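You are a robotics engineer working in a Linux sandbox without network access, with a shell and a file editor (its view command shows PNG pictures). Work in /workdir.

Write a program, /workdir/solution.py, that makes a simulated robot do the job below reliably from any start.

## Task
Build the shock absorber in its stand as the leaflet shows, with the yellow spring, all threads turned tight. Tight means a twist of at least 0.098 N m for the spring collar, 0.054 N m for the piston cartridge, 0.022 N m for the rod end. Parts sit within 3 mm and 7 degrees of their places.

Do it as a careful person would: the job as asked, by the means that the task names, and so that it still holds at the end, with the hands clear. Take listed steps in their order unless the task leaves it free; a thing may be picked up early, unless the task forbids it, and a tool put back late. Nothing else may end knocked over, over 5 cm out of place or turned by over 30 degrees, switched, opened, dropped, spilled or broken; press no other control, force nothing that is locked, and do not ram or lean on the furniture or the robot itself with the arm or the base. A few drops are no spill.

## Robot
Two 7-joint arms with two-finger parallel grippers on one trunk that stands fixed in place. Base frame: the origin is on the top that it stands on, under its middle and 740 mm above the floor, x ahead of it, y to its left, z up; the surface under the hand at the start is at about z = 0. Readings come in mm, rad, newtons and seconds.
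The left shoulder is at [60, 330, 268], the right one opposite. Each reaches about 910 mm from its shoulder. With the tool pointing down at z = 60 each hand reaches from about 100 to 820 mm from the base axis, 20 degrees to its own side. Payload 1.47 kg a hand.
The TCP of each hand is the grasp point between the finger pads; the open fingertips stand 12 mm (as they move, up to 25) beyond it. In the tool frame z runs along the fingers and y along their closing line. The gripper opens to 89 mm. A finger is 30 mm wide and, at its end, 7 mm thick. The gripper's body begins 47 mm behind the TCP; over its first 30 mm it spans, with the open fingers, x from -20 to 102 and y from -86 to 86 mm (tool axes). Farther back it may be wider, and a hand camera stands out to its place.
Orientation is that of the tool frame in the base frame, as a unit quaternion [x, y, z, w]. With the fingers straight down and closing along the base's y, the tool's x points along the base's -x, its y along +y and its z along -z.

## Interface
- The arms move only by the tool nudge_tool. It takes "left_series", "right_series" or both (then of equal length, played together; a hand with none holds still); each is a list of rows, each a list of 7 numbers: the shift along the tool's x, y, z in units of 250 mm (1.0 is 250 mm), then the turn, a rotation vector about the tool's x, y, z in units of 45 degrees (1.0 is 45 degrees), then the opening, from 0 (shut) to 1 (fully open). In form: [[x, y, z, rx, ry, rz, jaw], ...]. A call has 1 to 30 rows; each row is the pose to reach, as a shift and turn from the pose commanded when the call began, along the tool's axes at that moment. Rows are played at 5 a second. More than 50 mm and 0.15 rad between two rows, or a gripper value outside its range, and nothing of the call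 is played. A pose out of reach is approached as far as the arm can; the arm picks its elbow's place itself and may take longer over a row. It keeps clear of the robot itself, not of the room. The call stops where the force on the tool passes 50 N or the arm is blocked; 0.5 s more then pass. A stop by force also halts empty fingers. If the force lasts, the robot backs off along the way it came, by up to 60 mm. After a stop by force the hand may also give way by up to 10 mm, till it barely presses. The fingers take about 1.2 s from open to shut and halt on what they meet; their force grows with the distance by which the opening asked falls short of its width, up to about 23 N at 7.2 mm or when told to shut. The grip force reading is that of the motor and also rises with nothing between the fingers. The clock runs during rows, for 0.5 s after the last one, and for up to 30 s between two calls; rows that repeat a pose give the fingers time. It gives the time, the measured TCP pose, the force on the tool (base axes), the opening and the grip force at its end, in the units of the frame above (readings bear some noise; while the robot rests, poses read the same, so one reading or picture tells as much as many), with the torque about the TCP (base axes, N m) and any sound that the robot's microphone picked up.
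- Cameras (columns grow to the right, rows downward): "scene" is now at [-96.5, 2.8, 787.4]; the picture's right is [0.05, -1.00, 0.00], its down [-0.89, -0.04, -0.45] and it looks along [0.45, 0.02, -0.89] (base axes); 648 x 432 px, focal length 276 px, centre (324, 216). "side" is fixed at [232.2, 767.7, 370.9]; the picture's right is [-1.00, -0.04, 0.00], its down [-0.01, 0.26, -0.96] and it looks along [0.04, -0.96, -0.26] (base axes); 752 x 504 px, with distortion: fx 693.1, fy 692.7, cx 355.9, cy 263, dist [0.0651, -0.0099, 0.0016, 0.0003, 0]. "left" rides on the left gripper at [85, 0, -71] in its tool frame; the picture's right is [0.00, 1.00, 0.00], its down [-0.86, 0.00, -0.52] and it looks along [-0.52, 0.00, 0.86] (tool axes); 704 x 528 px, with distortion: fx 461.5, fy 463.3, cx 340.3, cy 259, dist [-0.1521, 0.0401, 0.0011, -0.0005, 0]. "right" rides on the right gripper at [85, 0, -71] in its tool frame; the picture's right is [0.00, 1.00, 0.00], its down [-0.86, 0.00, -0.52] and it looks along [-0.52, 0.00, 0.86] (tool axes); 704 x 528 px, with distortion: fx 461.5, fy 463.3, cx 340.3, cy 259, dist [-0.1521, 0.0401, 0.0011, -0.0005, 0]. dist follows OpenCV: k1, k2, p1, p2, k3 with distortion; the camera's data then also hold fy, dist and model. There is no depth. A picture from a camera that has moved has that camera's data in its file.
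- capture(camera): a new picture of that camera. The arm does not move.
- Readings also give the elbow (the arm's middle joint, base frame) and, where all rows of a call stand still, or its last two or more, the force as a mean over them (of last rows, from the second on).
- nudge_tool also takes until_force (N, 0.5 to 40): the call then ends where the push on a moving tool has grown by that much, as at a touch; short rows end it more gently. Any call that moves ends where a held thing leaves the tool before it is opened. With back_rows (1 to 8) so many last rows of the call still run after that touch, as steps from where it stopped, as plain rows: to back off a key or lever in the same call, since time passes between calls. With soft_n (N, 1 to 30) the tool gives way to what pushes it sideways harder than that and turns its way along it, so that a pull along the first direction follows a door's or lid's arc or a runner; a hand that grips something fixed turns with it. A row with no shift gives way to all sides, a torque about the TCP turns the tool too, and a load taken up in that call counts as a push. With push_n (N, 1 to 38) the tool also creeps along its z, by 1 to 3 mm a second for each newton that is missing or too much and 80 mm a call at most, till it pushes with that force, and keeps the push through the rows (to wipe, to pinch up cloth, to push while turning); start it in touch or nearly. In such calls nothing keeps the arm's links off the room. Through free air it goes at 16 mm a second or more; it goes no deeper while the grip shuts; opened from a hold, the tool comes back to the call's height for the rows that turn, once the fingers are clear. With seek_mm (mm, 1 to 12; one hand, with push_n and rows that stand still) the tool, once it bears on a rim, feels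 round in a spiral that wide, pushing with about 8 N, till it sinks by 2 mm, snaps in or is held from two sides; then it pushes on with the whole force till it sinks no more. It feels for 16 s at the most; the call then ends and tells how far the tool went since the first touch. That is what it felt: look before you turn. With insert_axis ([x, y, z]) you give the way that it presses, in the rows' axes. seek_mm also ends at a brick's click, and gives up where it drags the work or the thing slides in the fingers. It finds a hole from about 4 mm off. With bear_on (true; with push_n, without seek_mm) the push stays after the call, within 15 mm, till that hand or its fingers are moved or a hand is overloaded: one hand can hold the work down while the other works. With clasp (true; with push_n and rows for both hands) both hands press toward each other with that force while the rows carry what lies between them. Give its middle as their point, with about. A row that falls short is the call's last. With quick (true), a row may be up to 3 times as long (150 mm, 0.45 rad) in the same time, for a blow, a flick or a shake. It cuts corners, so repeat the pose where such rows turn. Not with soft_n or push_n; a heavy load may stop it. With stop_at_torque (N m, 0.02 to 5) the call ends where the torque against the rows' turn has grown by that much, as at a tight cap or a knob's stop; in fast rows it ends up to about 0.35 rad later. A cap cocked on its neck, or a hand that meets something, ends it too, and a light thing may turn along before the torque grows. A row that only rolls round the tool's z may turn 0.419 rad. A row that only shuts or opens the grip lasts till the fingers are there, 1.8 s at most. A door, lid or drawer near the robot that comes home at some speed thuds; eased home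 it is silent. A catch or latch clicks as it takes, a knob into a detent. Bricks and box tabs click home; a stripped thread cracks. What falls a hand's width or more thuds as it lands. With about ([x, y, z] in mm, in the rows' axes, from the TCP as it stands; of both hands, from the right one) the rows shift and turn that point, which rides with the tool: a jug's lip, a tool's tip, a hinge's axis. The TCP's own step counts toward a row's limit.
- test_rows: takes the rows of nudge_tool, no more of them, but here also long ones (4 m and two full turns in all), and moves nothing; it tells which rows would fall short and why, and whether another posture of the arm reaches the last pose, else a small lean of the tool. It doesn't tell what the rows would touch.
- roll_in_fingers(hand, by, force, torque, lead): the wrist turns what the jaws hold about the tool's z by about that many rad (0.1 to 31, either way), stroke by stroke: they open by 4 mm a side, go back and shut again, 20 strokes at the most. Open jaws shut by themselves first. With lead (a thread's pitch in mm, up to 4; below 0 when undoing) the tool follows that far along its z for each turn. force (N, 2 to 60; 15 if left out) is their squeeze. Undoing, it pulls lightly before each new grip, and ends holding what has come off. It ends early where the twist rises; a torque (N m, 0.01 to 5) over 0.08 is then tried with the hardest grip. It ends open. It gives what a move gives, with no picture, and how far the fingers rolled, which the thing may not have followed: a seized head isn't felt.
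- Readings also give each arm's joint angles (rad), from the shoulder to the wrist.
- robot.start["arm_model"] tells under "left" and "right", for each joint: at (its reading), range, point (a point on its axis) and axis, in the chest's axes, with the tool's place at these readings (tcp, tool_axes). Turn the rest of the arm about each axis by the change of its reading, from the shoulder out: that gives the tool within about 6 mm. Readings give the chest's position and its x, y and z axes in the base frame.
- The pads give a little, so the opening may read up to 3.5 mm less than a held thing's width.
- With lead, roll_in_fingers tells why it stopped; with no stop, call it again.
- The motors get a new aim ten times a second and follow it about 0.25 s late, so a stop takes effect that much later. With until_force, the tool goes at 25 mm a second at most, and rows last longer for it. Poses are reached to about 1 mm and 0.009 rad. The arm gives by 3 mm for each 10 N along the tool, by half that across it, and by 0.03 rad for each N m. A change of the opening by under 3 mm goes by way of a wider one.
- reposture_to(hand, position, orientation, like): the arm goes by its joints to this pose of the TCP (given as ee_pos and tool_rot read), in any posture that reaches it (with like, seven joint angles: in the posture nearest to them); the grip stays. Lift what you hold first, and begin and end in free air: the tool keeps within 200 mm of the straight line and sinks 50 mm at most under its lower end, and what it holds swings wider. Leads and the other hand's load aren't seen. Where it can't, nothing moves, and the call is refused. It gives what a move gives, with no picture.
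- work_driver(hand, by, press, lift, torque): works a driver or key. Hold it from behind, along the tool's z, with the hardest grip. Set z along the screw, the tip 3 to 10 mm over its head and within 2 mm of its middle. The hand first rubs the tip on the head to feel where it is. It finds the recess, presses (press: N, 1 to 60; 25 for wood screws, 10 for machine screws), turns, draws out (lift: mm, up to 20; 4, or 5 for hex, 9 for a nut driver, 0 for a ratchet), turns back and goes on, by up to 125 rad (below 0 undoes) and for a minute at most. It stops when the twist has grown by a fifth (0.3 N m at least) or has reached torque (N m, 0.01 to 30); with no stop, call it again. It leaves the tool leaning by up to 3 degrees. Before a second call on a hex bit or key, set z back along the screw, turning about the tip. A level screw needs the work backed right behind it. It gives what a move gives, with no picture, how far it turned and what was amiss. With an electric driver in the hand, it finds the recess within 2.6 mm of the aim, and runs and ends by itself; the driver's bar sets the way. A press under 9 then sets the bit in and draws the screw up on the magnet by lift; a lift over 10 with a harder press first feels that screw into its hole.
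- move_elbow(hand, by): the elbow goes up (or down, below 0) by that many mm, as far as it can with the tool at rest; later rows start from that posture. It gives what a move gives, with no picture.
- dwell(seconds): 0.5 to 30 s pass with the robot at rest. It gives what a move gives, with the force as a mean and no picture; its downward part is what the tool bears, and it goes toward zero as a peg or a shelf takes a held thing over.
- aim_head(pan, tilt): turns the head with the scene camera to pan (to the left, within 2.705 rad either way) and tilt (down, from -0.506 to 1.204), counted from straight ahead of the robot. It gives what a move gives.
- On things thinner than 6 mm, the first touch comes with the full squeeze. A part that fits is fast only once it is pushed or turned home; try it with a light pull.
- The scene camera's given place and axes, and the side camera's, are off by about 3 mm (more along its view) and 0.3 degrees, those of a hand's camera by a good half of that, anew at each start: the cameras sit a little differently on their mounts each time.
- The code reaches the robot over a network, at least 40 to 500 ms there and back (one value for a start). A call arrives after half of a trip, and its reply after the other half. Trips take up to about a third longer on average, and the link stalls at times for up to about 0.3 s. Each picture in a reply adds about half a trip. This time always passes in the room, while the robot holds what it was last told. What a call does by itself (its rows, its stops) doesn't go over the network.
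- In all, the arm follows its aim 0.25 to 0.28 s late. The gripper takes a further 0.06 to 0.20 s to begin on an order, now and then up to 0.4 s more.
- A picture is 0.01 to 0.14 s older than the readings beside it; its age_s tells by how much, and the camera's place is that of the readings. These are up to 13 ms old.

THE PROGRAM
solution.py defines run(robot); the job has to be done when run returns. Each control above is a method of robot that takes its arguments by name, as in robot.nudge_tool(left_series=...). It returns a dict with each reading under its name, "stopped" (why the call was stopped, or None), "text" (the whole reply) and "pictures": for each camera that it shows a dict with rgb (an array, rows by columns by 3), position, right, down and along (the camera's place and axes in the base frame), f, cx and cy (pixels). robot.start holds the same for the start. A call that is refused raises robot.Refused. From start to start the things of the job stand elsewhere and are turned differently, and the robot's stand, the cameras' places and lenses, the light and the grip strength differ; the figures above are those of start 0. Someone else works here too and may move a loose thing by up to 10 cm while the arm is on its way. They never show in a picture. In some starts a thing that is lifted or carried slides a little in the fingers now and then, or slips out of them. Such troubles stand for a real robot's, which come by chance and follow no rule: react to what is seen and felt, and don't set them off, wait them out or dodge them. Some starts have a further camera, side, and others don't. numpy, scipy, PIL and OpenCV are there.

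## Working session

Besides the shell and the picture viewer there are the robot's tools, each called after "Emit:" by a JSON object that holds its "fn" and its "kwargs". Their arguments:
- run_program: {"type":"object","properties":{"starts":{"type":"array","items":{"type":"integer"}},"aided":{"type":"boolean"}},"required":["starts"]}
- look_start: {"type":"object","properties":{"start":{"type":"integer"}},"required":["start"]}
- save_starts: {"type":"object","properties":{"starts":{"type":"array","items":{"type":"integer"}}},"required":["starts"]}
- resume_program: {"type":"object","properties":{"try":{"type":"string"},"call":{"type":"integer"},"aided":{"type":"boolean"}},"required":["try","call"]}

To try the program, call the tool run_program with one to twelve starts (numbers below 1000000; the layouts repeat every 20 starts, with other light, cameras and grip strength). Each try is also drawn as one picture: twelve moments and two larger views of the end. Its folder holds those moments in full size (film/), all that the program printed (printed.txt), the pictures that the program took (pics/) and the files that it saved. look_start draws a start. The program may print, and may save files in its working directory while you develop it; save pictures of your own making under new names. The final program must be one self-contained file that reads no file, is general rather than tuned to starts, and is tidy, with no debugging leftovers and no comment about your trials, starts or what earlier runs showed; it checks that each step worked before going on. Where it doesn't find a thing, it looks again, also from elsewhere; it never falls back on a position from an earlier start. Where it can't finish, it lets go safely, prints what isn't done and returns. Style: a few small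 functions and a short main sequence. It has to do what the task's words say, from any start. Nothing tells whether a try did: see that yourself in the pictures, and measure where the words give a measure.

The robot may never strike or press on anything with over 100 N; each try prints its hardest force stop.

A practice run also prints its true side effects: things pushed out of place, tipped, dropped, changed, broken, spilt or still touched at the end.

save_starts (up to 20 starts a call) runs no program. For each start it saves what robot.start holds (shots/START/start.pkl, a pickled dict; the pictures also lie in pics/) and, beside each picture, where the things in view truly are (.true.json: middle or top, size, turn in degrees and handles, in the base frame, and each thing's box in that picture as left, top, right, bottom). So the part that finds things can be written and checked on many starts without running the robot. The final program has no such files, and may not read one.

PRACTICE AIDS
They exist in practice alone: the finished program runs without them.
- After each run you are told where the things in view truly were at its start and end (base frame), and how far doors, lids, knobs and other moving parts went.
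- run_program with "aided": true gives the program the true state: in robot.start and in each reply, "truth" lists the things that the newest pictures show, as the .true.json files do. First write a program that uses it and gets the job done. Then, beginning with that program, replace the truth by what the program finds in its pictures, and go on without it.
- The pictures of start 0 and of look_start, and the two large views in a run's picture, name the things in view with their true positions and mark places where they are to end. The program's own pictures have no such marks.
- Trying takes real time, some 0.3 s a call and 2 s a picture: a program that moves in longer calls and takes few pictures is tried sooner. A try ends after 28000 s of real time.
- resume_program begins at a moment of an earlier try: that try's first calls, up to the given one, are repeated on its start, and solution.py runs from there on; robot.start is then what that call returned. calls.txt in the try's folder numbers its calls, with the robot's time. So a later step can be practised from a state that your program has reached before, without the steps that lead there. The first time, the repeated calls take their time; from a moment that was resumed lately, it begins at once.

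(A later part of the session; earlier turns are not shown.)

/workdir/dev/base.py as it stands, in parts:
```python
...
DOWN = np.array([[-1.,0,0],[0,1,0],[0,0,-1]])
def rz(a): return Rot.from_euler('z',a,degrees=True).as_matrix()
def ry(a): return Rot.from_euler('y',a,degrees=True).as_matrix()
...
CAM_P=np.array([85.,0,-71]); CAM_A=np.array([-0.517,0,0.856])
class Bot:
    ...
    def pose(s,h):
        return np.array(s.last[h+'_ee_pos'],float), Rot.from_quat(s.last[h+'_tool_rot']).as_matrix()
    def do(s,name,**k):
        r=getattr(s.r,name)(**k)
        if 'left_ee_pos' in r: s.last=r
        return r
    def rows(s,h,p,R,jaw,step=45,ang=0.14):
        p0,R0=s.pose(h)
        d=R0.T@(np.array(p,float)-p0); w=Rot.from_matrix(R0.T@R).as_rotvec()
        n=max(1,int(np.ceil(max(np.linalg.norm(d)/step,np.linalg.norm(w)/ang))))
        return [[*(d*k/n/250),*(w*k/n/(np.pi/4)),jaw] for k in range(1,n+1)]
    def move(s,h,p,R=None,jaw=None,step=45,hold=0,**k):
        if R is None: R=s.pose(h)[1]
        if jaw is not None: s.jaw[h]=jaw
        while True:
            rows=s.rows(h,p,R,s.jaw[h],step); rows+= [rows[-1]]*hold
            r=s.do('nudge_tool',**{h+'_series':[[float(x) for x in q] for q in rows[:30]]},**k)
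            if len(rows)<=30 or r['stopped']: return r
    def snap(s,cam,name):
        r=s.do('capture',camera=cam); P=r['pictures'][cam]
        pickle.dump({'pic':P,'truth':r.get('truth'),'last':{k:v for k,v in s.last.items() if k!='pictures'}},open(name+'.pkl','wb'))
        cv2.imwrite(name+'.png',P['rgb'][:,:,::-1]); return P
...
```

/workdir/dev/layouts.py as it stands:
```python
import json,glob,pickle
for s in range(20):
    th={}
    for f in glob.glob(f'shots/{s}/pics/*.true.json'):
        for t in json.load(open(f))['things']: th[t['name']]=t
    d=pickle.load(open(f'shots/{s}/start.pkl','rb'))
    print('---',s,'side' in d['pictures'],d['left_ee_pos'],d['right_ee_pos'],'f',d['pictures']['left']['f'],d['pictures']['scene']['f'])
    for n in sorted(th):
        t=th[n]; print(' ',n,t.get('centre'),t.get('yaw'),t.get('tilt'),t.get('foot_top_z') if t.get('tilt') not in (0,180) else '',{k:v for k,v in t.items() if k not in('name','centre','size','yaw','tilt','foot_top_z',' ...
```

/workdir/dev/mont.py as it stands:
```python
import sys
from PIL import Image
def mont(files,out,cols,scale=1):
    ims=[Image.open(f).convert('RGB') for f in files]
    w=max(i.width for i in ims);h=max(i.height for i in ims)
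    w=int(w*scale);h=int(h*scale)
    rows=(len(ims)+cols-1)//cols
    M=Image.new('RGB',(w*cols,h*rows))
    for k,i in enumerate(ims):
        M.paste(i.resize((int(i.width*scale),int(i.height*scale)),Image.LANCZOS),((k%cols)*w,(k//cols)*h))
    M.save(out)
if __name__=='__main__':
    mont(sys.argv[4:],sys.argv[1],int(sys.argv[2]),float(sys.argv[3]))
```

Emit:
{"fn": "run_program", "kwargs": {"starts": [0], "aided": true}}

```text
start 0: the program ran to its end; ended at 46 s after 36 calls; force stops 0; side effects: none; picture: runs/002_start0/film.png
truly, at the start (base frame, mm): shock body middle [274.0, 26.0, 47.0], turned -90.0 degrees; bump stop middle [395.0, -274.0, 14.0], turned -87.0 degrees; yellow spring middle [438.0, 120.0, 39.0], turned 171.0 degrees; spring cup middle [427.0, -175.0, 10.0], turned 104.0 degrees; spring collar middle [186.0, -177.0, 4.0], turned 116.0 degrees; piston cartridge middle [401.0, -235.0, 43.0], turned 123.0 degrees; rod end middle [391.0, 168.0, 13.0], turned 89.0 degrees; shock leaflet middle [607.0, -146.0, 133.0], turned -94.0 degrees; green spring middle [359.0, -269.0, 48.0], turned -90.0 degrees; shock stand middle [289.0, -84.0, 21.0], turned -90.0 degrees; shock board middle [319.0, -84.0, 12.0], turned -90.0 degrees
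truly, at the end (base frame, mm): shock body middle [274.0, 26.0, 47.0], turned -90.0 degrees; bump stop middle [395.0, -274.0, 14.0], turned -87.0 degrees; yellow spring middle [438.0, 120.0, 39.0], turned 171.0 degrees; spring cup middle [542.0, 171.0, 14.0], turned 74.0 degrees; spring collar middle [186.0, -177.0, 4.0], turned 116.0 degrees; piston cartridge middle [470.0, -211.0, 9.0], turned -13.0 degrees; rod end middle [391.0, 168.0, 13.0], turned 89.0 degrees; shock stand middle [289.0, -84.0, 21.0], turned -90.0 degrees; shock board middle [319.0, -84.0, 12.0], turned -90.0 degrees; green spring middle [359.0, -269.0, 48.0], turned -90.0 degrees; shock leaflet middle [607.0, -146.0, 133.0], turned -94.0 degrees
d pan, tilt: [0.045, 1.1]
dict_keys(['stopped', 'text', 'clock', 'left_ee_pos', 'left_tool_rot', 'left_ft_force', 'left_torque', 'left_grip_width', 'left_finger_force', 'left_joint angles', 'left_elbow', 'right_ee_pos', 'right_tool_rot', 'right_ft_force', 'right_torque', 'right_grip_width', 'right_finger_force', 'right_joint angles', 'right_elbow', "left joints allow a turn about the tool's z of", 'chest position', 'chest axes', 'head pan, tilt', 'truth', 'pictures'])
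leaf_all asked [ 416.5 -146.   349.8] got [ 419.3 -146.7  349.4] None [1.333, -0.559, -0.592, 2.166, -0.511, 1.288, -2.25] [] 2.6
leaf_top0 asked [561.9 -20.  295.9] got [560.8 -19.2 294.9] None [1.323, 0.291, -0.826, 1.658, 0.091, 1.063, -2.632] [] 4.7
leaf_top1 asked [ 561.9 -146.   295.9] got [ 562.  -143.2  297.7] None [1.264, 0.009, -0.874, 1.909, -0.106, 0.988, -2.707] [] 7.2
leaf_top2 asked [ 561.9 -270.   295.9] got [ 560.4 -272.6  294.4] None [1.223, -0.222, -1.019, 2.044, -0.283, 0.972, -2.824] [] 8.9
leaf_bot0 asked [ 501.9 -270.   195.9] got [ 504.  -268.8  194.9] None [1.126, -0.326, -0.944, 2.412, -0.49, 0.717, -2.623] [] 11.0
leaf_bot1 asked [ 501.9 -146.   195.9] got [ 500.4 -146.5  196.7] None [1.272, -0.131, -0.827, 2.306, -0.318, 0.71, -2.487] [] 13.5
leaf_bot2 asked [501.9 -20.  195.9] got [500.3 -19.5 198.2] None [1.335, 0.159, -0.696, 2.051, -0.086, 0.766, -2.431] [] 15.2
board asked [286.7 -84.  228.6] got [286.6 -81.7 228.4] None [1.454, -0.316, -0.702, 2.274, 0.044, 1.356, -2.351] [] 20.0
stand asked [311.8 -84.  101. ] got [307.1 -84.4 102.6] None [1.497, 0.01, -0.838, 2.403, 0.262, 1.026, -2.655] [] 22.5
rightside asked [ 353.1 -220.   130.1] got [ 356.3 -220.8  129.8] None [1.314, -0.199, -1.011, 2.429, -0.054, 1.15, -2.77] [] 24.4
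body asked [260.8  26.  141.6] got [264.4  25.9 142.1] None [1.527, -0.082, -0.475, 2.388, -0.052, 0.833, -2.051] [] 27.6
cart asked [ 381.6 -235.   130.2] got [ 380.4 -233.   130.2] None [1.161, -0.471, -0.874, 2.644, -0.476, 0.866, -2.477] [] 30.9
cup asked [ 429.3 -175.    76. ] got [ 426.8 -173.9   73.1] None [1.492, 0.096, -1.08, 2.492, 0.15, 0.611, -2.852] [] 33.4
collar asked [ 208.8 -177.    75. ] got [ 213.  -177.    74.2] None [1.401, -0.536, -0.883, 2.875, -0.253, 0.932, -2.311] [] 38.4
rodend asked [393.3 168.   79. ] got [394.2 169.7  75.8] None [1.031, -0.052, -0.59, 2.59, -0.054, 0.602, -2.653] [] 43.2
pegs asked [331.6  60.  113.2] got [331.9  61.3 112.8] None [1.154, -0.119, -0.377, 2.531, -0.066, 0.714, -2.313] [] 45.1
```

```bash
cd /workdir/runs/002_start0; ls . pics film; head -c 2500 printed.txt | tail -c 300; grep -v "^\[" printed.txt | head -30; head -1 printed.txt; head -20 calls.txt; python3 - <<'E'
from PIL import Image
ims=[Image.open(f'{n}.png').rotate(180).crop((0,130,704,528)) for n in ['leaf_top0','leaf_top1','leaf_top2','leaf_bot2','leaf_bot1','leaf_bot0']]
M=Image.new('RGB',(704*3,398*2))
for k,i in enumerate(ims): M.paste(i,((k%3)*704,(k//3)*398))
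M.save('/workdir/dev/m.png')
Image.open('leaf_all.png').rotate(180).resize((1408,1056),Image.LANCZOS).save('/workdir/dev/m2.png')
E
```

```text
.:
board.pkl
board.png
body.pkl
body.png
calls.txt
cart.pkl
cart.png
collar.pkl
collar.png
cup.pkl
cup.png
film
film.png
leaf_all.pkl
leaf_all.png
leaf_bot0.pkl
leaf_bot0.png
leaf_bot1.pkl
leaf_bot1.png
leaf_bot2.pkl
leaf_bot2.png
leaf_top0.pkl
leaf_top0.png
leaf_top1.pkl
leaf_top1.png
leaf_top2.pkl
leaf_top2.png
pegs.pkl
pegs.png
pics
printed.txt
rightside.pkl
rightside.png
rodend.pkl
rodend.png
solution.py
stand.pkl
stand.png

film:
00_0s.png
01_7s.png
02_7s.png
03_13s.png
04_20s.png
05_28s.png
06_28s.png
07_33s.png
08_39s.png
09_45s.png
10_45s.png
11_46s.png

pics:
000_left.json
000_left.png
000_right.json
000_right.png
000_scene.json
000_scene.png
000_side.json
000_side.png
003_right.json
003_right.png
005_right.json
005_right.png
008_right.json
008_right.png
010_right.json
010_right.png
012_right.json
012_right.png
015_right.json
015_right.png
017_right.json
017_right.png
021_right.json
021_right.png
023_right.json
023_right.png
025_right.json
025_right.png
028_right.json
028_right.png
030_right.json
030_right.png
033_right.json
033_right.png
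036_right.json
036_right.png
040_left.json
040_left.png
043_left.json
043_left.png
[1.571, -6.283]
chest position: [0.2, -0.1, 268.0]
chest axes: [[1.0, 0.0001, 0.0], [-0.0001, 1.0, 0.0], [0.0, 0.0, 1.0]]
head pan, tilt: [0.045, 1.1]
dict_keys(['stopped', 'text', 'clock', 'left_ee_pos', 'left_tool_rot', 'left_ft_force', 'left_torque', 'left_grip_width', 'left_finger_force', 'left_clock: 1.4
left_ee_pos: [343.1, 299.4, 351.2]
left_tool_rot: [-0.001, 1.0, -0.001, 0.0]
left_ft_force: [0.1, 0.0, 0.6]
left_torque: [-0.01, -0.02, -0.02]
left_grip_width: 88.8
left_finger_force: 0.0
left_joint angles: [0.81, -0.757, -0.445, 2.246, -0.298, 1.6, -2.674]
left_elbow: [-39.4, 469.0, 514.4]
right_ee_pos: [438.9, -146.5, 285.8]
right_tool_rot: [-0.001, 1.0, 0.0, 0.0]
right_ft_force: [-0.3, -0.1, -0.6]
right_torque: [-0.01, -0.02, -0.01]
right_grip_width: 88.9
right_finger_force: 0.0
right_joint angles: [1.456, -0.323, -0.883, 2.073, -0.258, 1.288, -2.471]
right_elbow: [93.5, -393.4, 556.4]
left joints allow a turn about the tool's z of: [1.571, -6.283]
chest position: [0.2, -0.1, 268.0]
chest axes: [[1.0, 0.0001, 0.0], [-0.0001, 1.0, 0.0], [0.0, 0.0, 1.0]]
head pan, tilt: [0.045, 1.1]
dict_keys(['stopped', 'text', 'clock', 'left_ee_pos', 'left_tool_rot', 'left_ft_force', 'left_torque', 'left_grip_width', 'left_finger_force', 'left_joint angles', 'left_elbow', 'right_ee_pos', 'right_tool_rot', 'right_ft_force', 'right_torque', 'right_grip_width', 'right_finger_force', 'right_joint angles', 'right_elbow', "left joints allow a turn about the tool's z of", 'chest position', 'chest axes', 'head pan, tilt', 'truth', 'pictures'])
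leaf_all asked [ 416.5 -146.   349.8] got [ 419.3 -146.7  349.4] None [1.333, -0.559, -0.592, 2.166, -0.511, 1.288, -2.25] [] 2.6
leaf_top0 asked [561.9 -20.  295.9] got [560.8 -19.2 294.9] None [1.323, 0.291, -0.826, 1.658, 0.091, 1.063, -2.632] [] 4.7
leaf_top1 asked [ 561.9 -146.   295.9] got [ 562.  -143.2  297.7] None [1.264, 0.009, -0.874, 1.909, -0.106, 0.988, -2.707] [] 7.2
leaf_top2 asked [ 561.9 -270.   295.9] got [ 560.4 -272.6  294.4] None [1.223, -0.222, -1.019, 2.044, -0.283, 0.972, -2.824] [] 8.9
leaf_bot0 asked [ 501.9 -270.   195.9] got [ 504.  -268.8  194.9] None [1.126, -0.326, -0.944, 2.412, -0.49, 0.717, -2.623] [] 11.0
leaf_bot1 asked [ 501.9 -146.   195.9] got [ 500.4 -146.5  196.7] None [1.272, -0.131, -0.827, 2.306, -0.318, 0.71, -2.487] [] 13.5
leaf_bot2 asked [501.9 -20.  195.9] got [500.3 -19.5 198.2] None [1.335, 0.159, -0.696, 2.051, -0.086, 0.766, -2.431] [] 15.2
board asked [286.7 -84.  228.6] got [286.6 -81.7 228.4] None [1.454, -0.316, -0.702, 2.274, 0.044, 1.356, -2.351] [] 20.0
['Refused', 'start']
1 1.4 s nudge_tool
2 2.6 s nudge_tool
3 2.8 s capture
4 4.7 s nudge_tool
5 4.9 s capture
6 7.2 s nudge_tool
7 7.4 s capture
8 8.9 s nudge_tool
9 9.2 s capture
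10 11.0 s nudge_tool
11 11.2 s capture
12 13.5 s nudge_tool
13 13.7 s capture
14 15.2 s nudge_tool
15 15.4 s capture
16 17.9 s nudge_tool
17 20.0 s nudge_tool
18 20.2 s capture
19 22.5 s nudge_tool
20 22.7 s capture
```

View /workdir/dev/m.png

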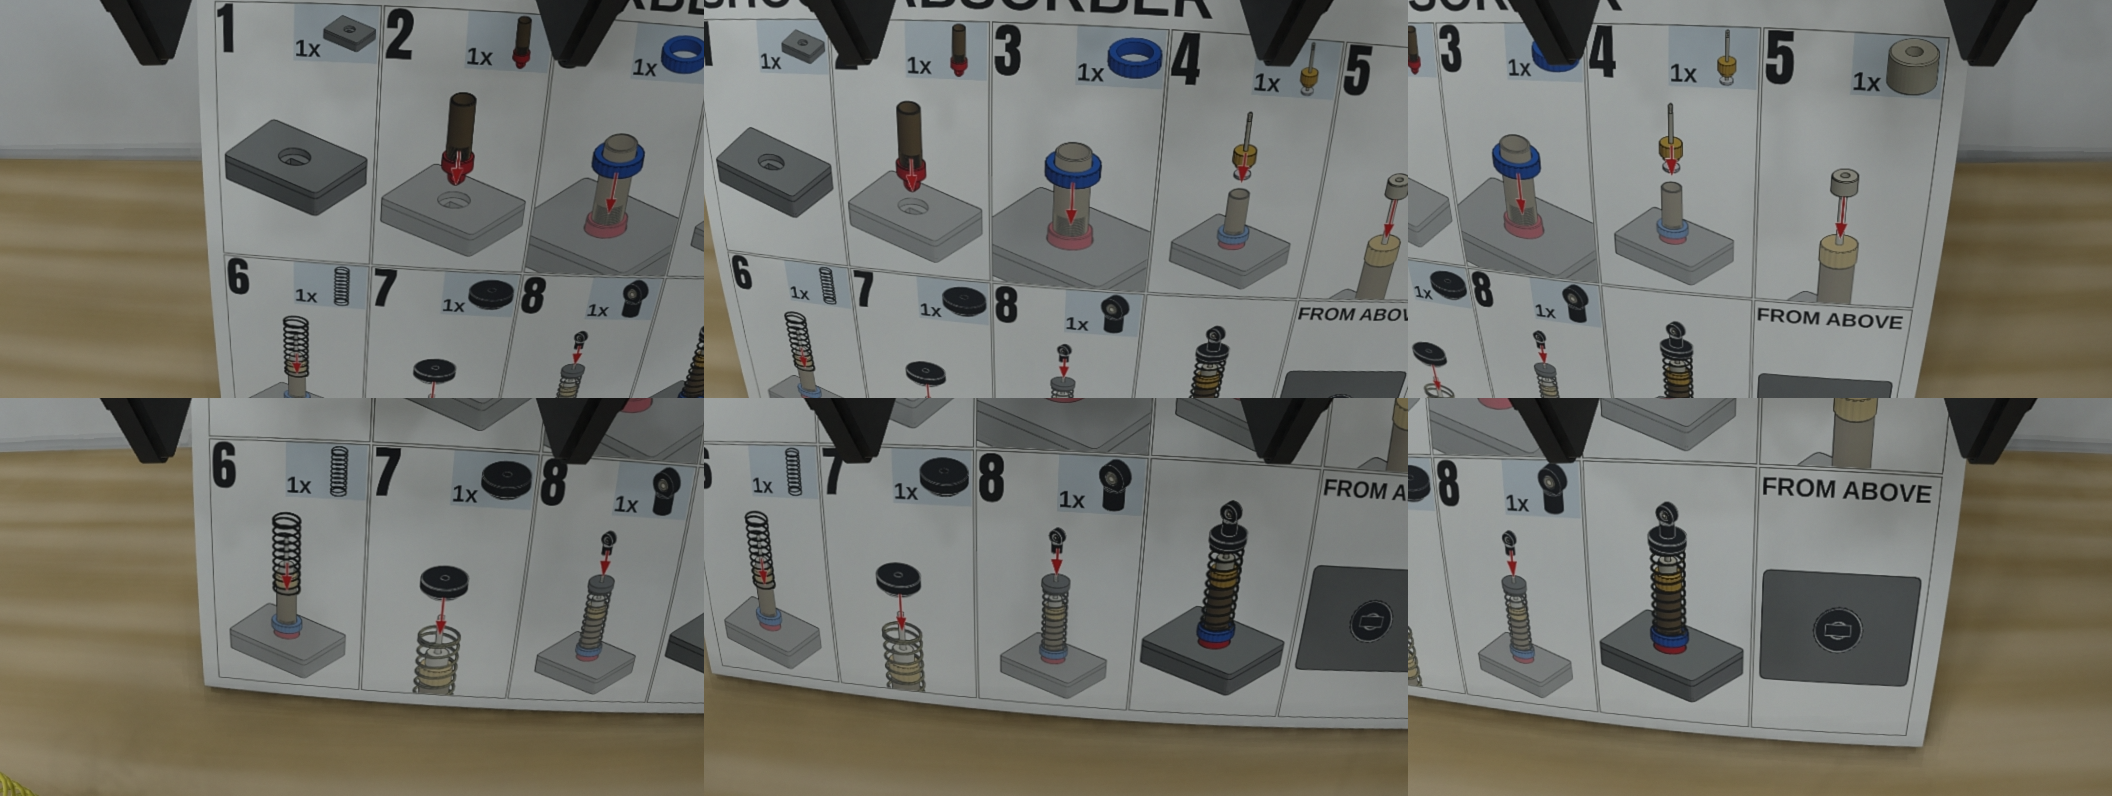

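View /workdir/dev/m2.png

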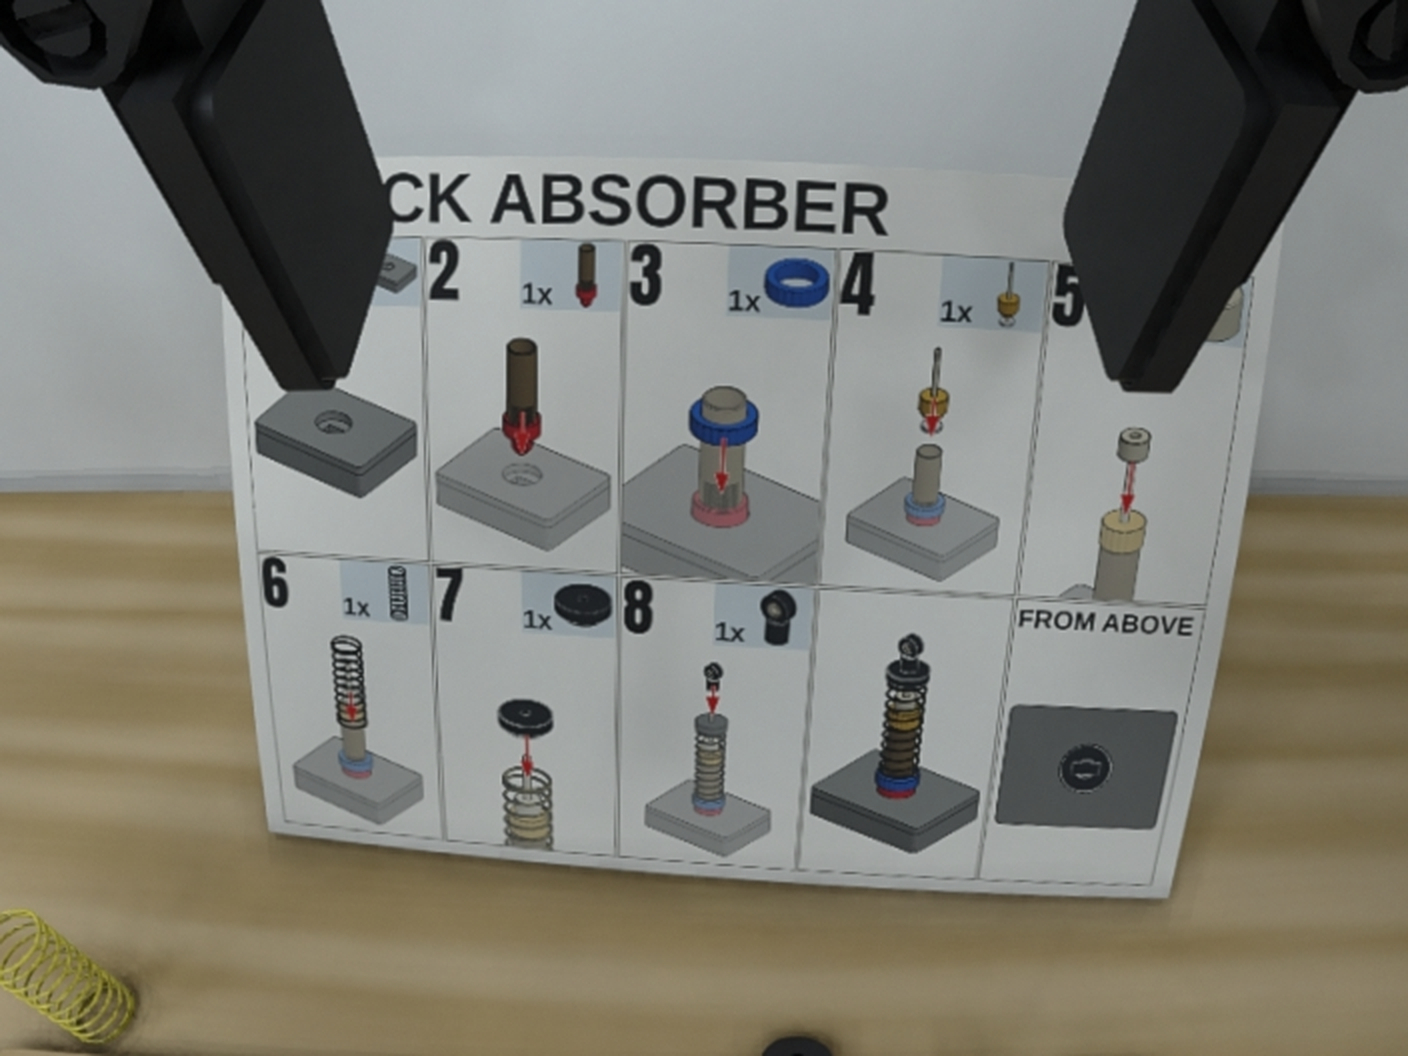

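```bash
cd /workdir/runs/002_start0; python3 - <<'E'
from PIL import Image
ims=[Image.open(f'{n}.png').rotate(180) for n in ['board','stand','rightside','body','cart','cup']]
M=Image.new('RGB',(704*3,528*2))
for k,i in enumerate(ims): M.paste(i,((k%3)*704,(k//3)*528))
M.save('/workdir/dev/m.png')
ims=[Image.open(f'{n}.png').rotate(180) for n in ['collar','rodend','pegs']]
M=Image.new('RGB',(704*3,528))
for k,i in enumerate(ims): M.paste(i,((k%3)*704,(k//3)*528))
M.save('/workdir/dev/m2.png')
E
```

```text
(no output)
```

View /workdir/dev/m.png

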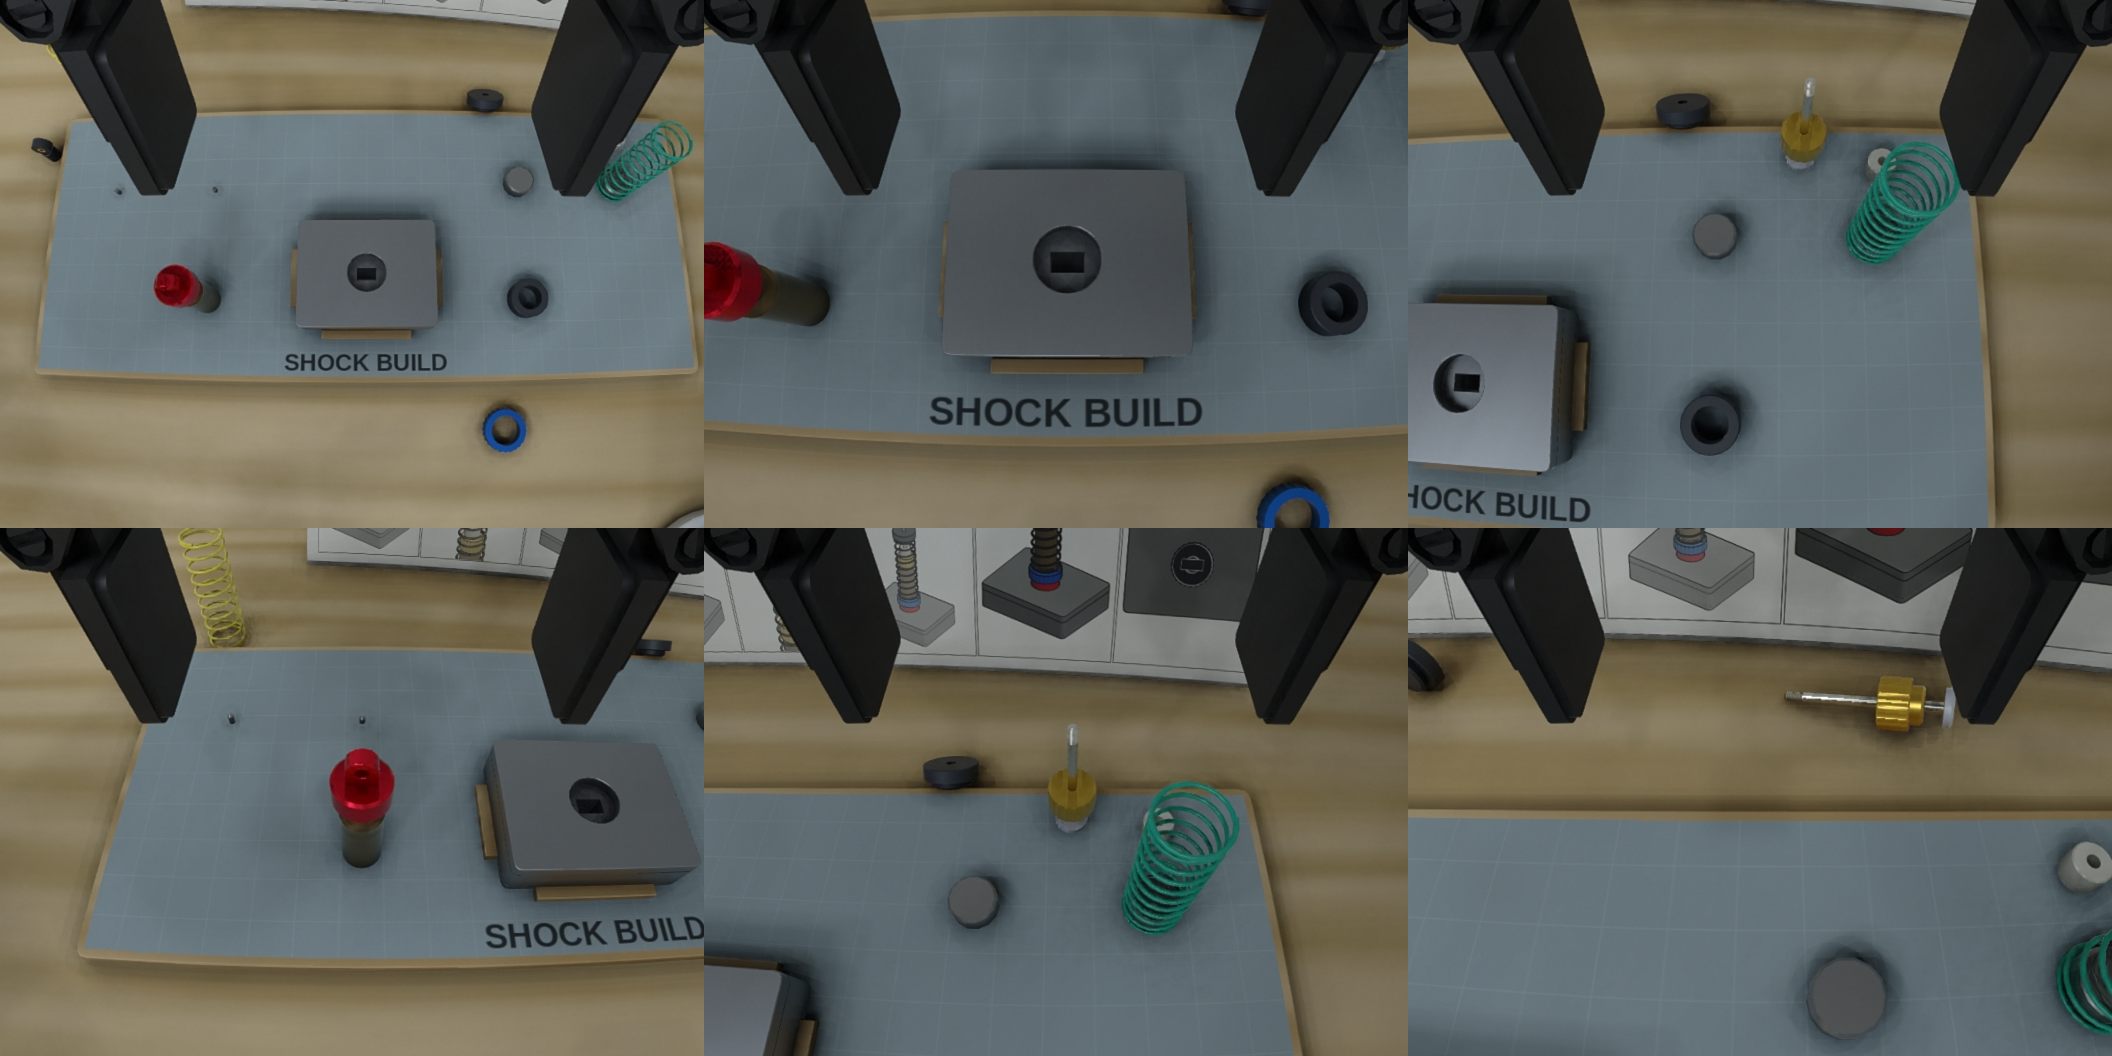

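View /workdir/dev/m2.png

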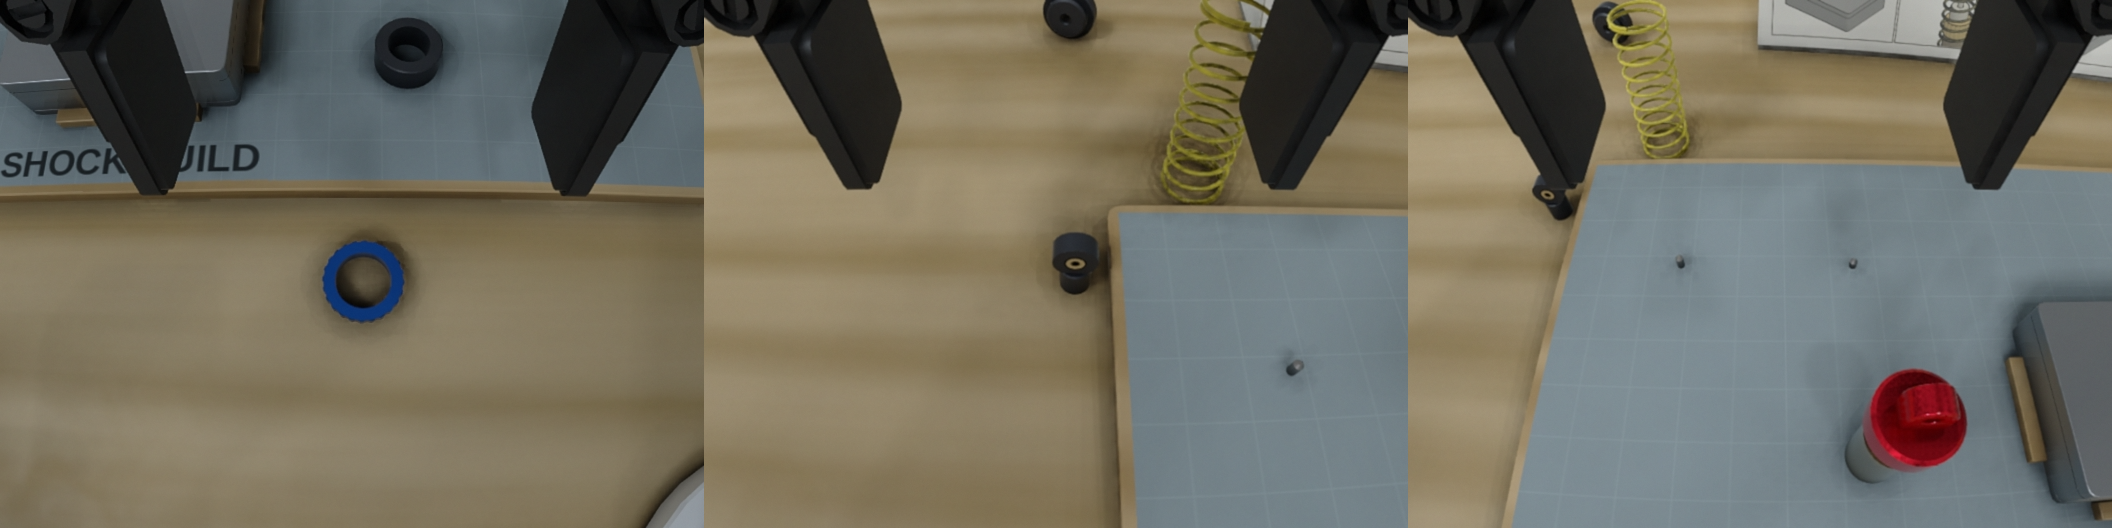

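```bash
cd /workdir
cat dev/base.py > solution.py; cat >> solution.py <<'E'
def run(robot):
    b=Bot(robot)
    print(robot.start['truth'][:3])
    b.move('left',[344,300,350])
    for hold in (0,1,2,3):
        p=np.array([400,-100-60*(hold%2),200+hold*10.]); r=b.move('right',p,DOWN,hold=hold)
        print('hold',hold,b.pose('right')[0]-p,r['right_tool_rot'])
        r=b.do('dwell',seconds=0.5); print('   after',b.pose('right')[0]-p,r['right_tool_rot'])
        r=b.do('dwell',seconds=1); print('   after',b.pose('right')[0]-p,r['right_tool_rot'])
    b.move('right',[380,-60,150],DOWN,hold=2)
    for jaw in (0.7,0.5,0.35,0.25,0.15,0.0):
        r=b.move('right',[380,-60,45],DOWN,jaw=jaw,hold=4)
        r=b.move('right',[380,-60,5],DOWN,step=2,until_force=3)
        print(jaw,r['right_grip_width'],r['right_ee_pos'],r['right_ft_force'],r['stopped'])
        r=b.do('dwell',seconds=1); print('    ',r['right_ee_pos'],r['right_ft_force'])
    print(r['text'])
    b.move('right',[380,-100,200],DOWN,jaw=1,hold=2)
    b.move('right',[350,-130,230],DOWN,jaw=1,hold=2)
    # left looks along -y
    R=rz(-90)@ry(-59)@DOWN
    cam=np.array([350,-130,280])-R@CAM_A*380
    p=cam-R@CAM_P
    t=robot.test_rows(left_series=[[float(x) for x in q] for q in b.rows('left',p,R,1)]); print(t)
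    r=b.do('reposture_to',hand='left',position=list(map(float,p)),orientation=list(map(float,Rot.from_matrix(R).as_quat())))
    print(r['text'])
    b.snap('left','g_side')
    b.move('right',[350,-130,230],rz(-90)@DOWN,jaw=1,hold=2); print(b.last['right_joint angles'])
    b.snap('left','g_front_open')
    b.move('right',[350,-130,230],rz(-90)@DOWN,jaw=.45,hold=5)
    b.snap('left','g_front_40')
    b.move('right',[350,-130,230],rz(-90)@DOWN,jaw=0,hold=5)
    b.snap('left','g_front_0')
    b.snap('right','own0')
E
```

```text
(no output)
```

Emit:
{"fn": "run_program", "kwargs": {"starts": [0], "aided": true}}

```text
start 0: the program ran to its end; ended at 75 s after 44 calls; force stops 0; side effects: none; picture: runs/003_start0/film.png
truly, at the start (base frame, mm): shock body middle [274.0, 26.0, 47.0], turned -90.0 degrees; bump stop middle [395.0, -274.0, 14.0], turned -87.0 degrees; yellow spring middle [438.0, 120.0, 39.0], turned 171.0 degrees; spring cup middle [427.0, -175.0, 10.0], turned 104.0 degrees; spring collar middle [186.0, -177.0, 4.0], turned 116.0 degrees; piston cartridge middle [401.0, -235.0, 43.0], turned 123.0 degrees; rod end middle [391.0, 168.0, 13.0], turned 89.0 degrees; shock leaflet middle [607.0, -146.0, 133.0], turned -94.0 degrees; green spring middle [359.0, -269.0, 48.0], turned -90.0 degrees; shock stand middle [289.0, -84.0, 21.0], turned -90.0 degrees; shock board middle [319.0, -84.0, 12.0], turned -90.0 degrees
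truly, at the end (base frame, mm): shock body middle [274.0, 26.0, 47.0], turned -90.0 degrees; bump stop middle [395.0, -274.0, 14.0], turned -87.0 degrees; yellow spring middle [438.0, 120.0, 39.0], turned 171.0 degrees; spring cup middle [426.0, -175.0, 10.0], turned 102.0 degrees; spring collar middle [186.0, -177.0, 4.0], turned 116.0 degrees; piston cartridge middle [401.0, -235.0, 43.0], turned 123.0 degrees; rod end middle [391.0, 168.0, 13.0], turned 89.0 degrees; shock stand middle [289.0, -84.0, 21.0], turned -90.0 degrees; green spring middle [359.0, -269.0, 48.0], turned -90.0 degrees; shock board middle [319.0, -84.0, 12.0], turned -90.0 degrees; shock leaflet middle [607.0, -146.0, 133.0], turned -94.0 degrees
hort': 'row 11, 12, 13 (row 11: joint 2, 7 at its end (1 is at the shoulder); short by 9.0 mm and 0.105 rad; another posture of the arm reaches the last pose)', 'truth': [{'name': 'shock body', 'centre': [274.0, 26.0, 47.0], 'size': [24.0, 24.0, 76.0], 'yaw': -90.0, 'tilt': 180, 'foot_top_z': [9.0, 85.0]}, {'name': 'bump stop', 'centre': [395.0, -274.0, 14.0], 'size': [14.0, 14.0, 10.0], 'yaw': -87.0, 'tilt': 0, 'foot_top_z': [9.0, 19.0]}, {'name': 'yellow spring', 'centre': [438.0, 120.0, 39.0], 'size': [26.0, 26.0, 78.0], 'yaw': 171.0, 'tilt': 0, 'foot_top_z': [0.0, 78.0]}, {'name': 'spring cup', 'centre': [426.0, -175.0, 10.0], 'size': [28.0, 28.0, 11.0], 'yaw': 102.0, 'tilt': 39, 'foot_top_z': [-5.0, 25.0]}, {'name': 'spring collar', 'centre': [186.0, -177.0, 4.0], 'size': [29.0, 29.0, 8.0], 'yaw': 116.0, 'tilt': 0, 'foot_top_z': [0.0, 8.0]}, {'name': 'piston cartridge', 'centre': [401.0, -235.0, 43.0], 'size': [20.0, 20.0, 67.0], 'yaw': 123.0, 'tilt': 0, 'foot_top_z': [9.0, 76.0]}, {'name': 'rod end', 'centre': [391.0, 168.0, 13.0], 'size': [15.0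, 11.0, 26.0], 'yaw': 89.0, 'tilt': 0, 'foot_top_z': [0.0, 26.0]}, {'name': 'shock stand', 'centre': [289.0, -84.0, 21.0], 'size': [90.0, 70.0, 23.0], 'yaw': -90.0, 'tilt': 0, 'foot_top_z': [9.0, 32.0]}, {'name': 'green spring', 'centre': [359.0, -269.0, 48.0], 'size': [26.0, 26.0, 78.0], 'yaw': -90.0, 'tilt': 0, 'foot_top_z': [9.0, 87.0]}, {'name': 'shock board', 'centre': [319.0, -84.0, 12.0], 'size': [480.0, 200.0, 23.0], 'yaw': -90.0, 'tilt': 0, 'foot_top_z': [0.0, 23.0]}, {'name': 'shock leaflet', 'centre': [607.0, -146.0, 133.0], 'size': [420.0, 193.0, 265.0], 'yaw': -94.0, 'tilt': 0, 'foot_top_z': [0.0, 265.0]}], 'pictures': {}}
clock: 65.5
left_ee_pos: [349.9, 145.4, 315.7]
left_tool_rot: [0.616, 0.615, -0.349, 0.348]
left_ft_force: [0.0, -0.5, 0.2]
left_torque: [0.0, 0.02, -0.02]
left_grip_width: 88.8
left_finger_force: 0.0
left_joint angles: [-0.22, -0.609, 0.127, 2.594, 1.098, 1.478, 1.138]
left_elbow: [-59.4, 296.6, 541.0]
right_ee_pos: [350.0, -129.8, 230.5]
right_tool_rot: [0.001, 1.0, -0.001, -0.002]
right_ft_force: [0.5, -0.8, -0.1]
right_torque: [0.0, 0.0, 0.02]
right_grip_width: 88.7
right_finger_force: 0.0
right_joint angles: [1.382, -0.52, -0.679, 2.409, -0.344, 1.178, -2.231]
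right_elbow: [72.6, -442.2, 542.4]
chest position: [0.2, -0.1, 268.0]
chest axes: [[1.0, 0.0, 0.0], [0.0, 1.0, 0.0], [0.0, 0.0, 1.0]]
head pan, tilt: [0.045, 1.1]
[1.059, -0.438, -0.408, 2.424, -0.187, 1.129, -0.808]
```

```bash
cd /workdir/runs; ls; cd $(ls | tail -1); grep -v "^left_\|^right_\|^chest\|^head" printed.txt | cut -c1-900; grep joint printed.txt | tail -3| cut -c1-200
```

```text
002_start0
003_start0
[{'name': 'shock body', 'centre': [274.0, 26.0, 47.0], 'size': [24.0, 24.0, 76.0], 'yaw': -90.0, 'tilt': 180, 'foot_top_z': [9.0, 85.0]}, {'name': 'bump stop', 'centre': [395.0, -274.0, 14.0], 'size': [14.0, 14.0, 10.0], 'yaw': -87.0, 'tilt': 0, 'foot_top_z': [9.0, 19.0]}, {'name': 'yellow spring', 'centre': [438.0, 120.0, 39.0], 'size': [26.0, 26.0, 78.0], 'yaw': 171.0, 'tilt': 0, 'foot_top_z': [0.0, 78.0]}]
hold 0 [ 1.  -0.2  1.8] [0.0, 1.0, -0.001, 0.0]
   after [0.9 0.  1.4] [0.0, 1.0, 0.0, 0.0]
   after [0.9 0.  1.5] [0.0, 1.0, 0.0, 0.0]
hold 1 [ 1.4  0.5 -1.2] [0.0, 1.0, 0.001, 0.0]
   after [ 1.4  0.9 -1.2] [0.0, 1.0, 0.0, 0.0]
   after [ 1.4  0.9 -1.2] [0.0, 1.0, 0.0, 0.0]
hold 2 [ 0.7 -0.2  0.8] [-0.001, 1.0, 0.0, 0.0]
   after [ 0.7 -0.4  0.7] [-0.001, 1.0, 0.0, 0.0]
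   after [ 0.7 -0.4  0.7] [0.0, 1.0, 0.0, 0.0]
hold 3 [-2.8 -0.5  0.4] [0.0, 1.0, 0.0, 0.0]
   after [-2.8 -0.5  0.3] [0.0, 1.0, 0.0, 0.0]
   after [-2.8 -0.5  0.3] [0.0, 1.0, 0.0, 0.0]
0.7 61.9 [378.3, -61.9, 29.7] [-0.4, -0.1, -0.4] stopped in row 11 (right hand): the force on the tool changed by as much as was asked; the commanded pose now lies on the row's line, as far along as the tool got
     [378.2, -61.9, 29.7] [-0.8, -0.4, 0.0]
0.5 44.9 [381.3, -60.0, 32.6] [-0.3, 0.1, 1.6] stopped in row 8 (right hand): the force on the tool changed by as much as was asked; the commanded pose now lies on the row's line, as far along as the tool got
     [381.2, -60.0, 32.6] [-0.8, 0.1, 0.4]
0.35 30.6 [380.6, -60.6, 33.6] [0.3, 0.3, -0.6] stopped in row 8 (right hand): the force on the tool changed by as much as was asked; the commanded pose now lies on the row's line, as far along as the tool got
     [379.4, -60.7, 33.7] [0.1, -0.7, 0.5]
0.25 22.1 [380.2, -58.9, 34.3] [-0.1, 0.1, 0.5] stopped in row 7 (right hand): the force on the tool changed by as much as was asked; the commanded pose now lies on the row's line, as far along as the tool got
     [380.2, -58.9, 34.3] [-0.1, -1.4, 1.1]
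0.15 12.9 [379.5, -59.6, 34.1] [-0.6, 0.1, 0.7] stopped in row 7 (right hand): the force on the tool changed by as much as was asked; the commanded pose now lies on the row's line, as far along as the tool got
     [379.3, -59.6, 34.1] [-0.2, -0.6, -0.5]
0.0 0.1 [380.1, -60.4, 33.2] [-0.4, -0.2, -0.4] stopped in row 8 (right hand): the force on the tool changed by as much as was asked; the commanded pose now lies on the row's line, as far along as the tool got
     [380.0, -61.3, 33.1] [0.0, -0.7, 0.3]
clock: 56.6
{'stopped': None, 'text': 'left hand would fall short: row 11, 12, 13 (row 11: joint 2, 7 at its end (1 is at the shoulder); short by 9.0 mm and 0.105 rad; another posture of the arm reaches the last pose)', 'left hand would fall short': 'row 11, 12, 13 (row 11: joint 2, 7 at its end (1 is at the shoulder); short by 9.0 mm and 0.105 rad; another posture of the arm reaches the last pose)', 'truth': [{'name': 'shock body', 'centre': [274.0, 26.0, 47.0], 'size': [24.0, 24.0, 76.0], 'yaw': -90.0, 'tilt': 180, 'foot_top_z': [9.0, 85.0]}, {'name': 'bump stop', 'centre': [395.0, -274.0, 14.0], 'size': [14.0, 14.0, 10.0], 'yaw': -87.0, 'tilt': 0, 'foot_top_z': [9.0, 19.0]}, {'name': 'yellow spring', 'centre': [438.0, 120.0, 39.0], 'size': [26.0, 26.0, 78.0], 'yaw': 171.0, 'tilt': 0, 'foot_top_z': [0.0, 78.0]}, {'name': 'spring cup', 'centre': [426.0, -175.0, 10.0], 'size': [28.0, 28.0, 11.0], 'y
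clock: 65.5
[1.059, -0.438, -0.408, 2.424, -0.187, 1.129, -0.808]
{'stopped': None, 'text': 'left hand would fall short: row 11, 12, 13 (row 11: joint 2, 7 at its end (1 is at the shoulder); short by 9.0 mm and 0.105 rad; another posture of the arm reaches the last 
left_joint angles: [-0.22, -0.609, 0.127, 2.594, 1.098, 1.478, 1.138]
right_joint angles: [1.382, -0.52, -0.679, 2.409, -0.344, 1.178, -2.231]
```

```bash
cd /workdir/runs/003_start0; python3 - <<'E'
from PIL import Image
ims=[Image.open(f'{n}.png').rotate(180) for n in ['g_side','g_front_open','g_front_40','g_front_0','own0']]
M=Image.new('RGB',(704*3,528*2))
for k,i in enumerate(ims): M.paste(i,((k%3)*704,(k//3)*528))
M.paste(Image.open('film/11_75s.png' if False else sorted(__import__('glob').glob('film/*'))[-1]).resize((704,528)),(1408,528))
M.save('/workdir/dev/m.png')
E
```

```text
(no output)
```

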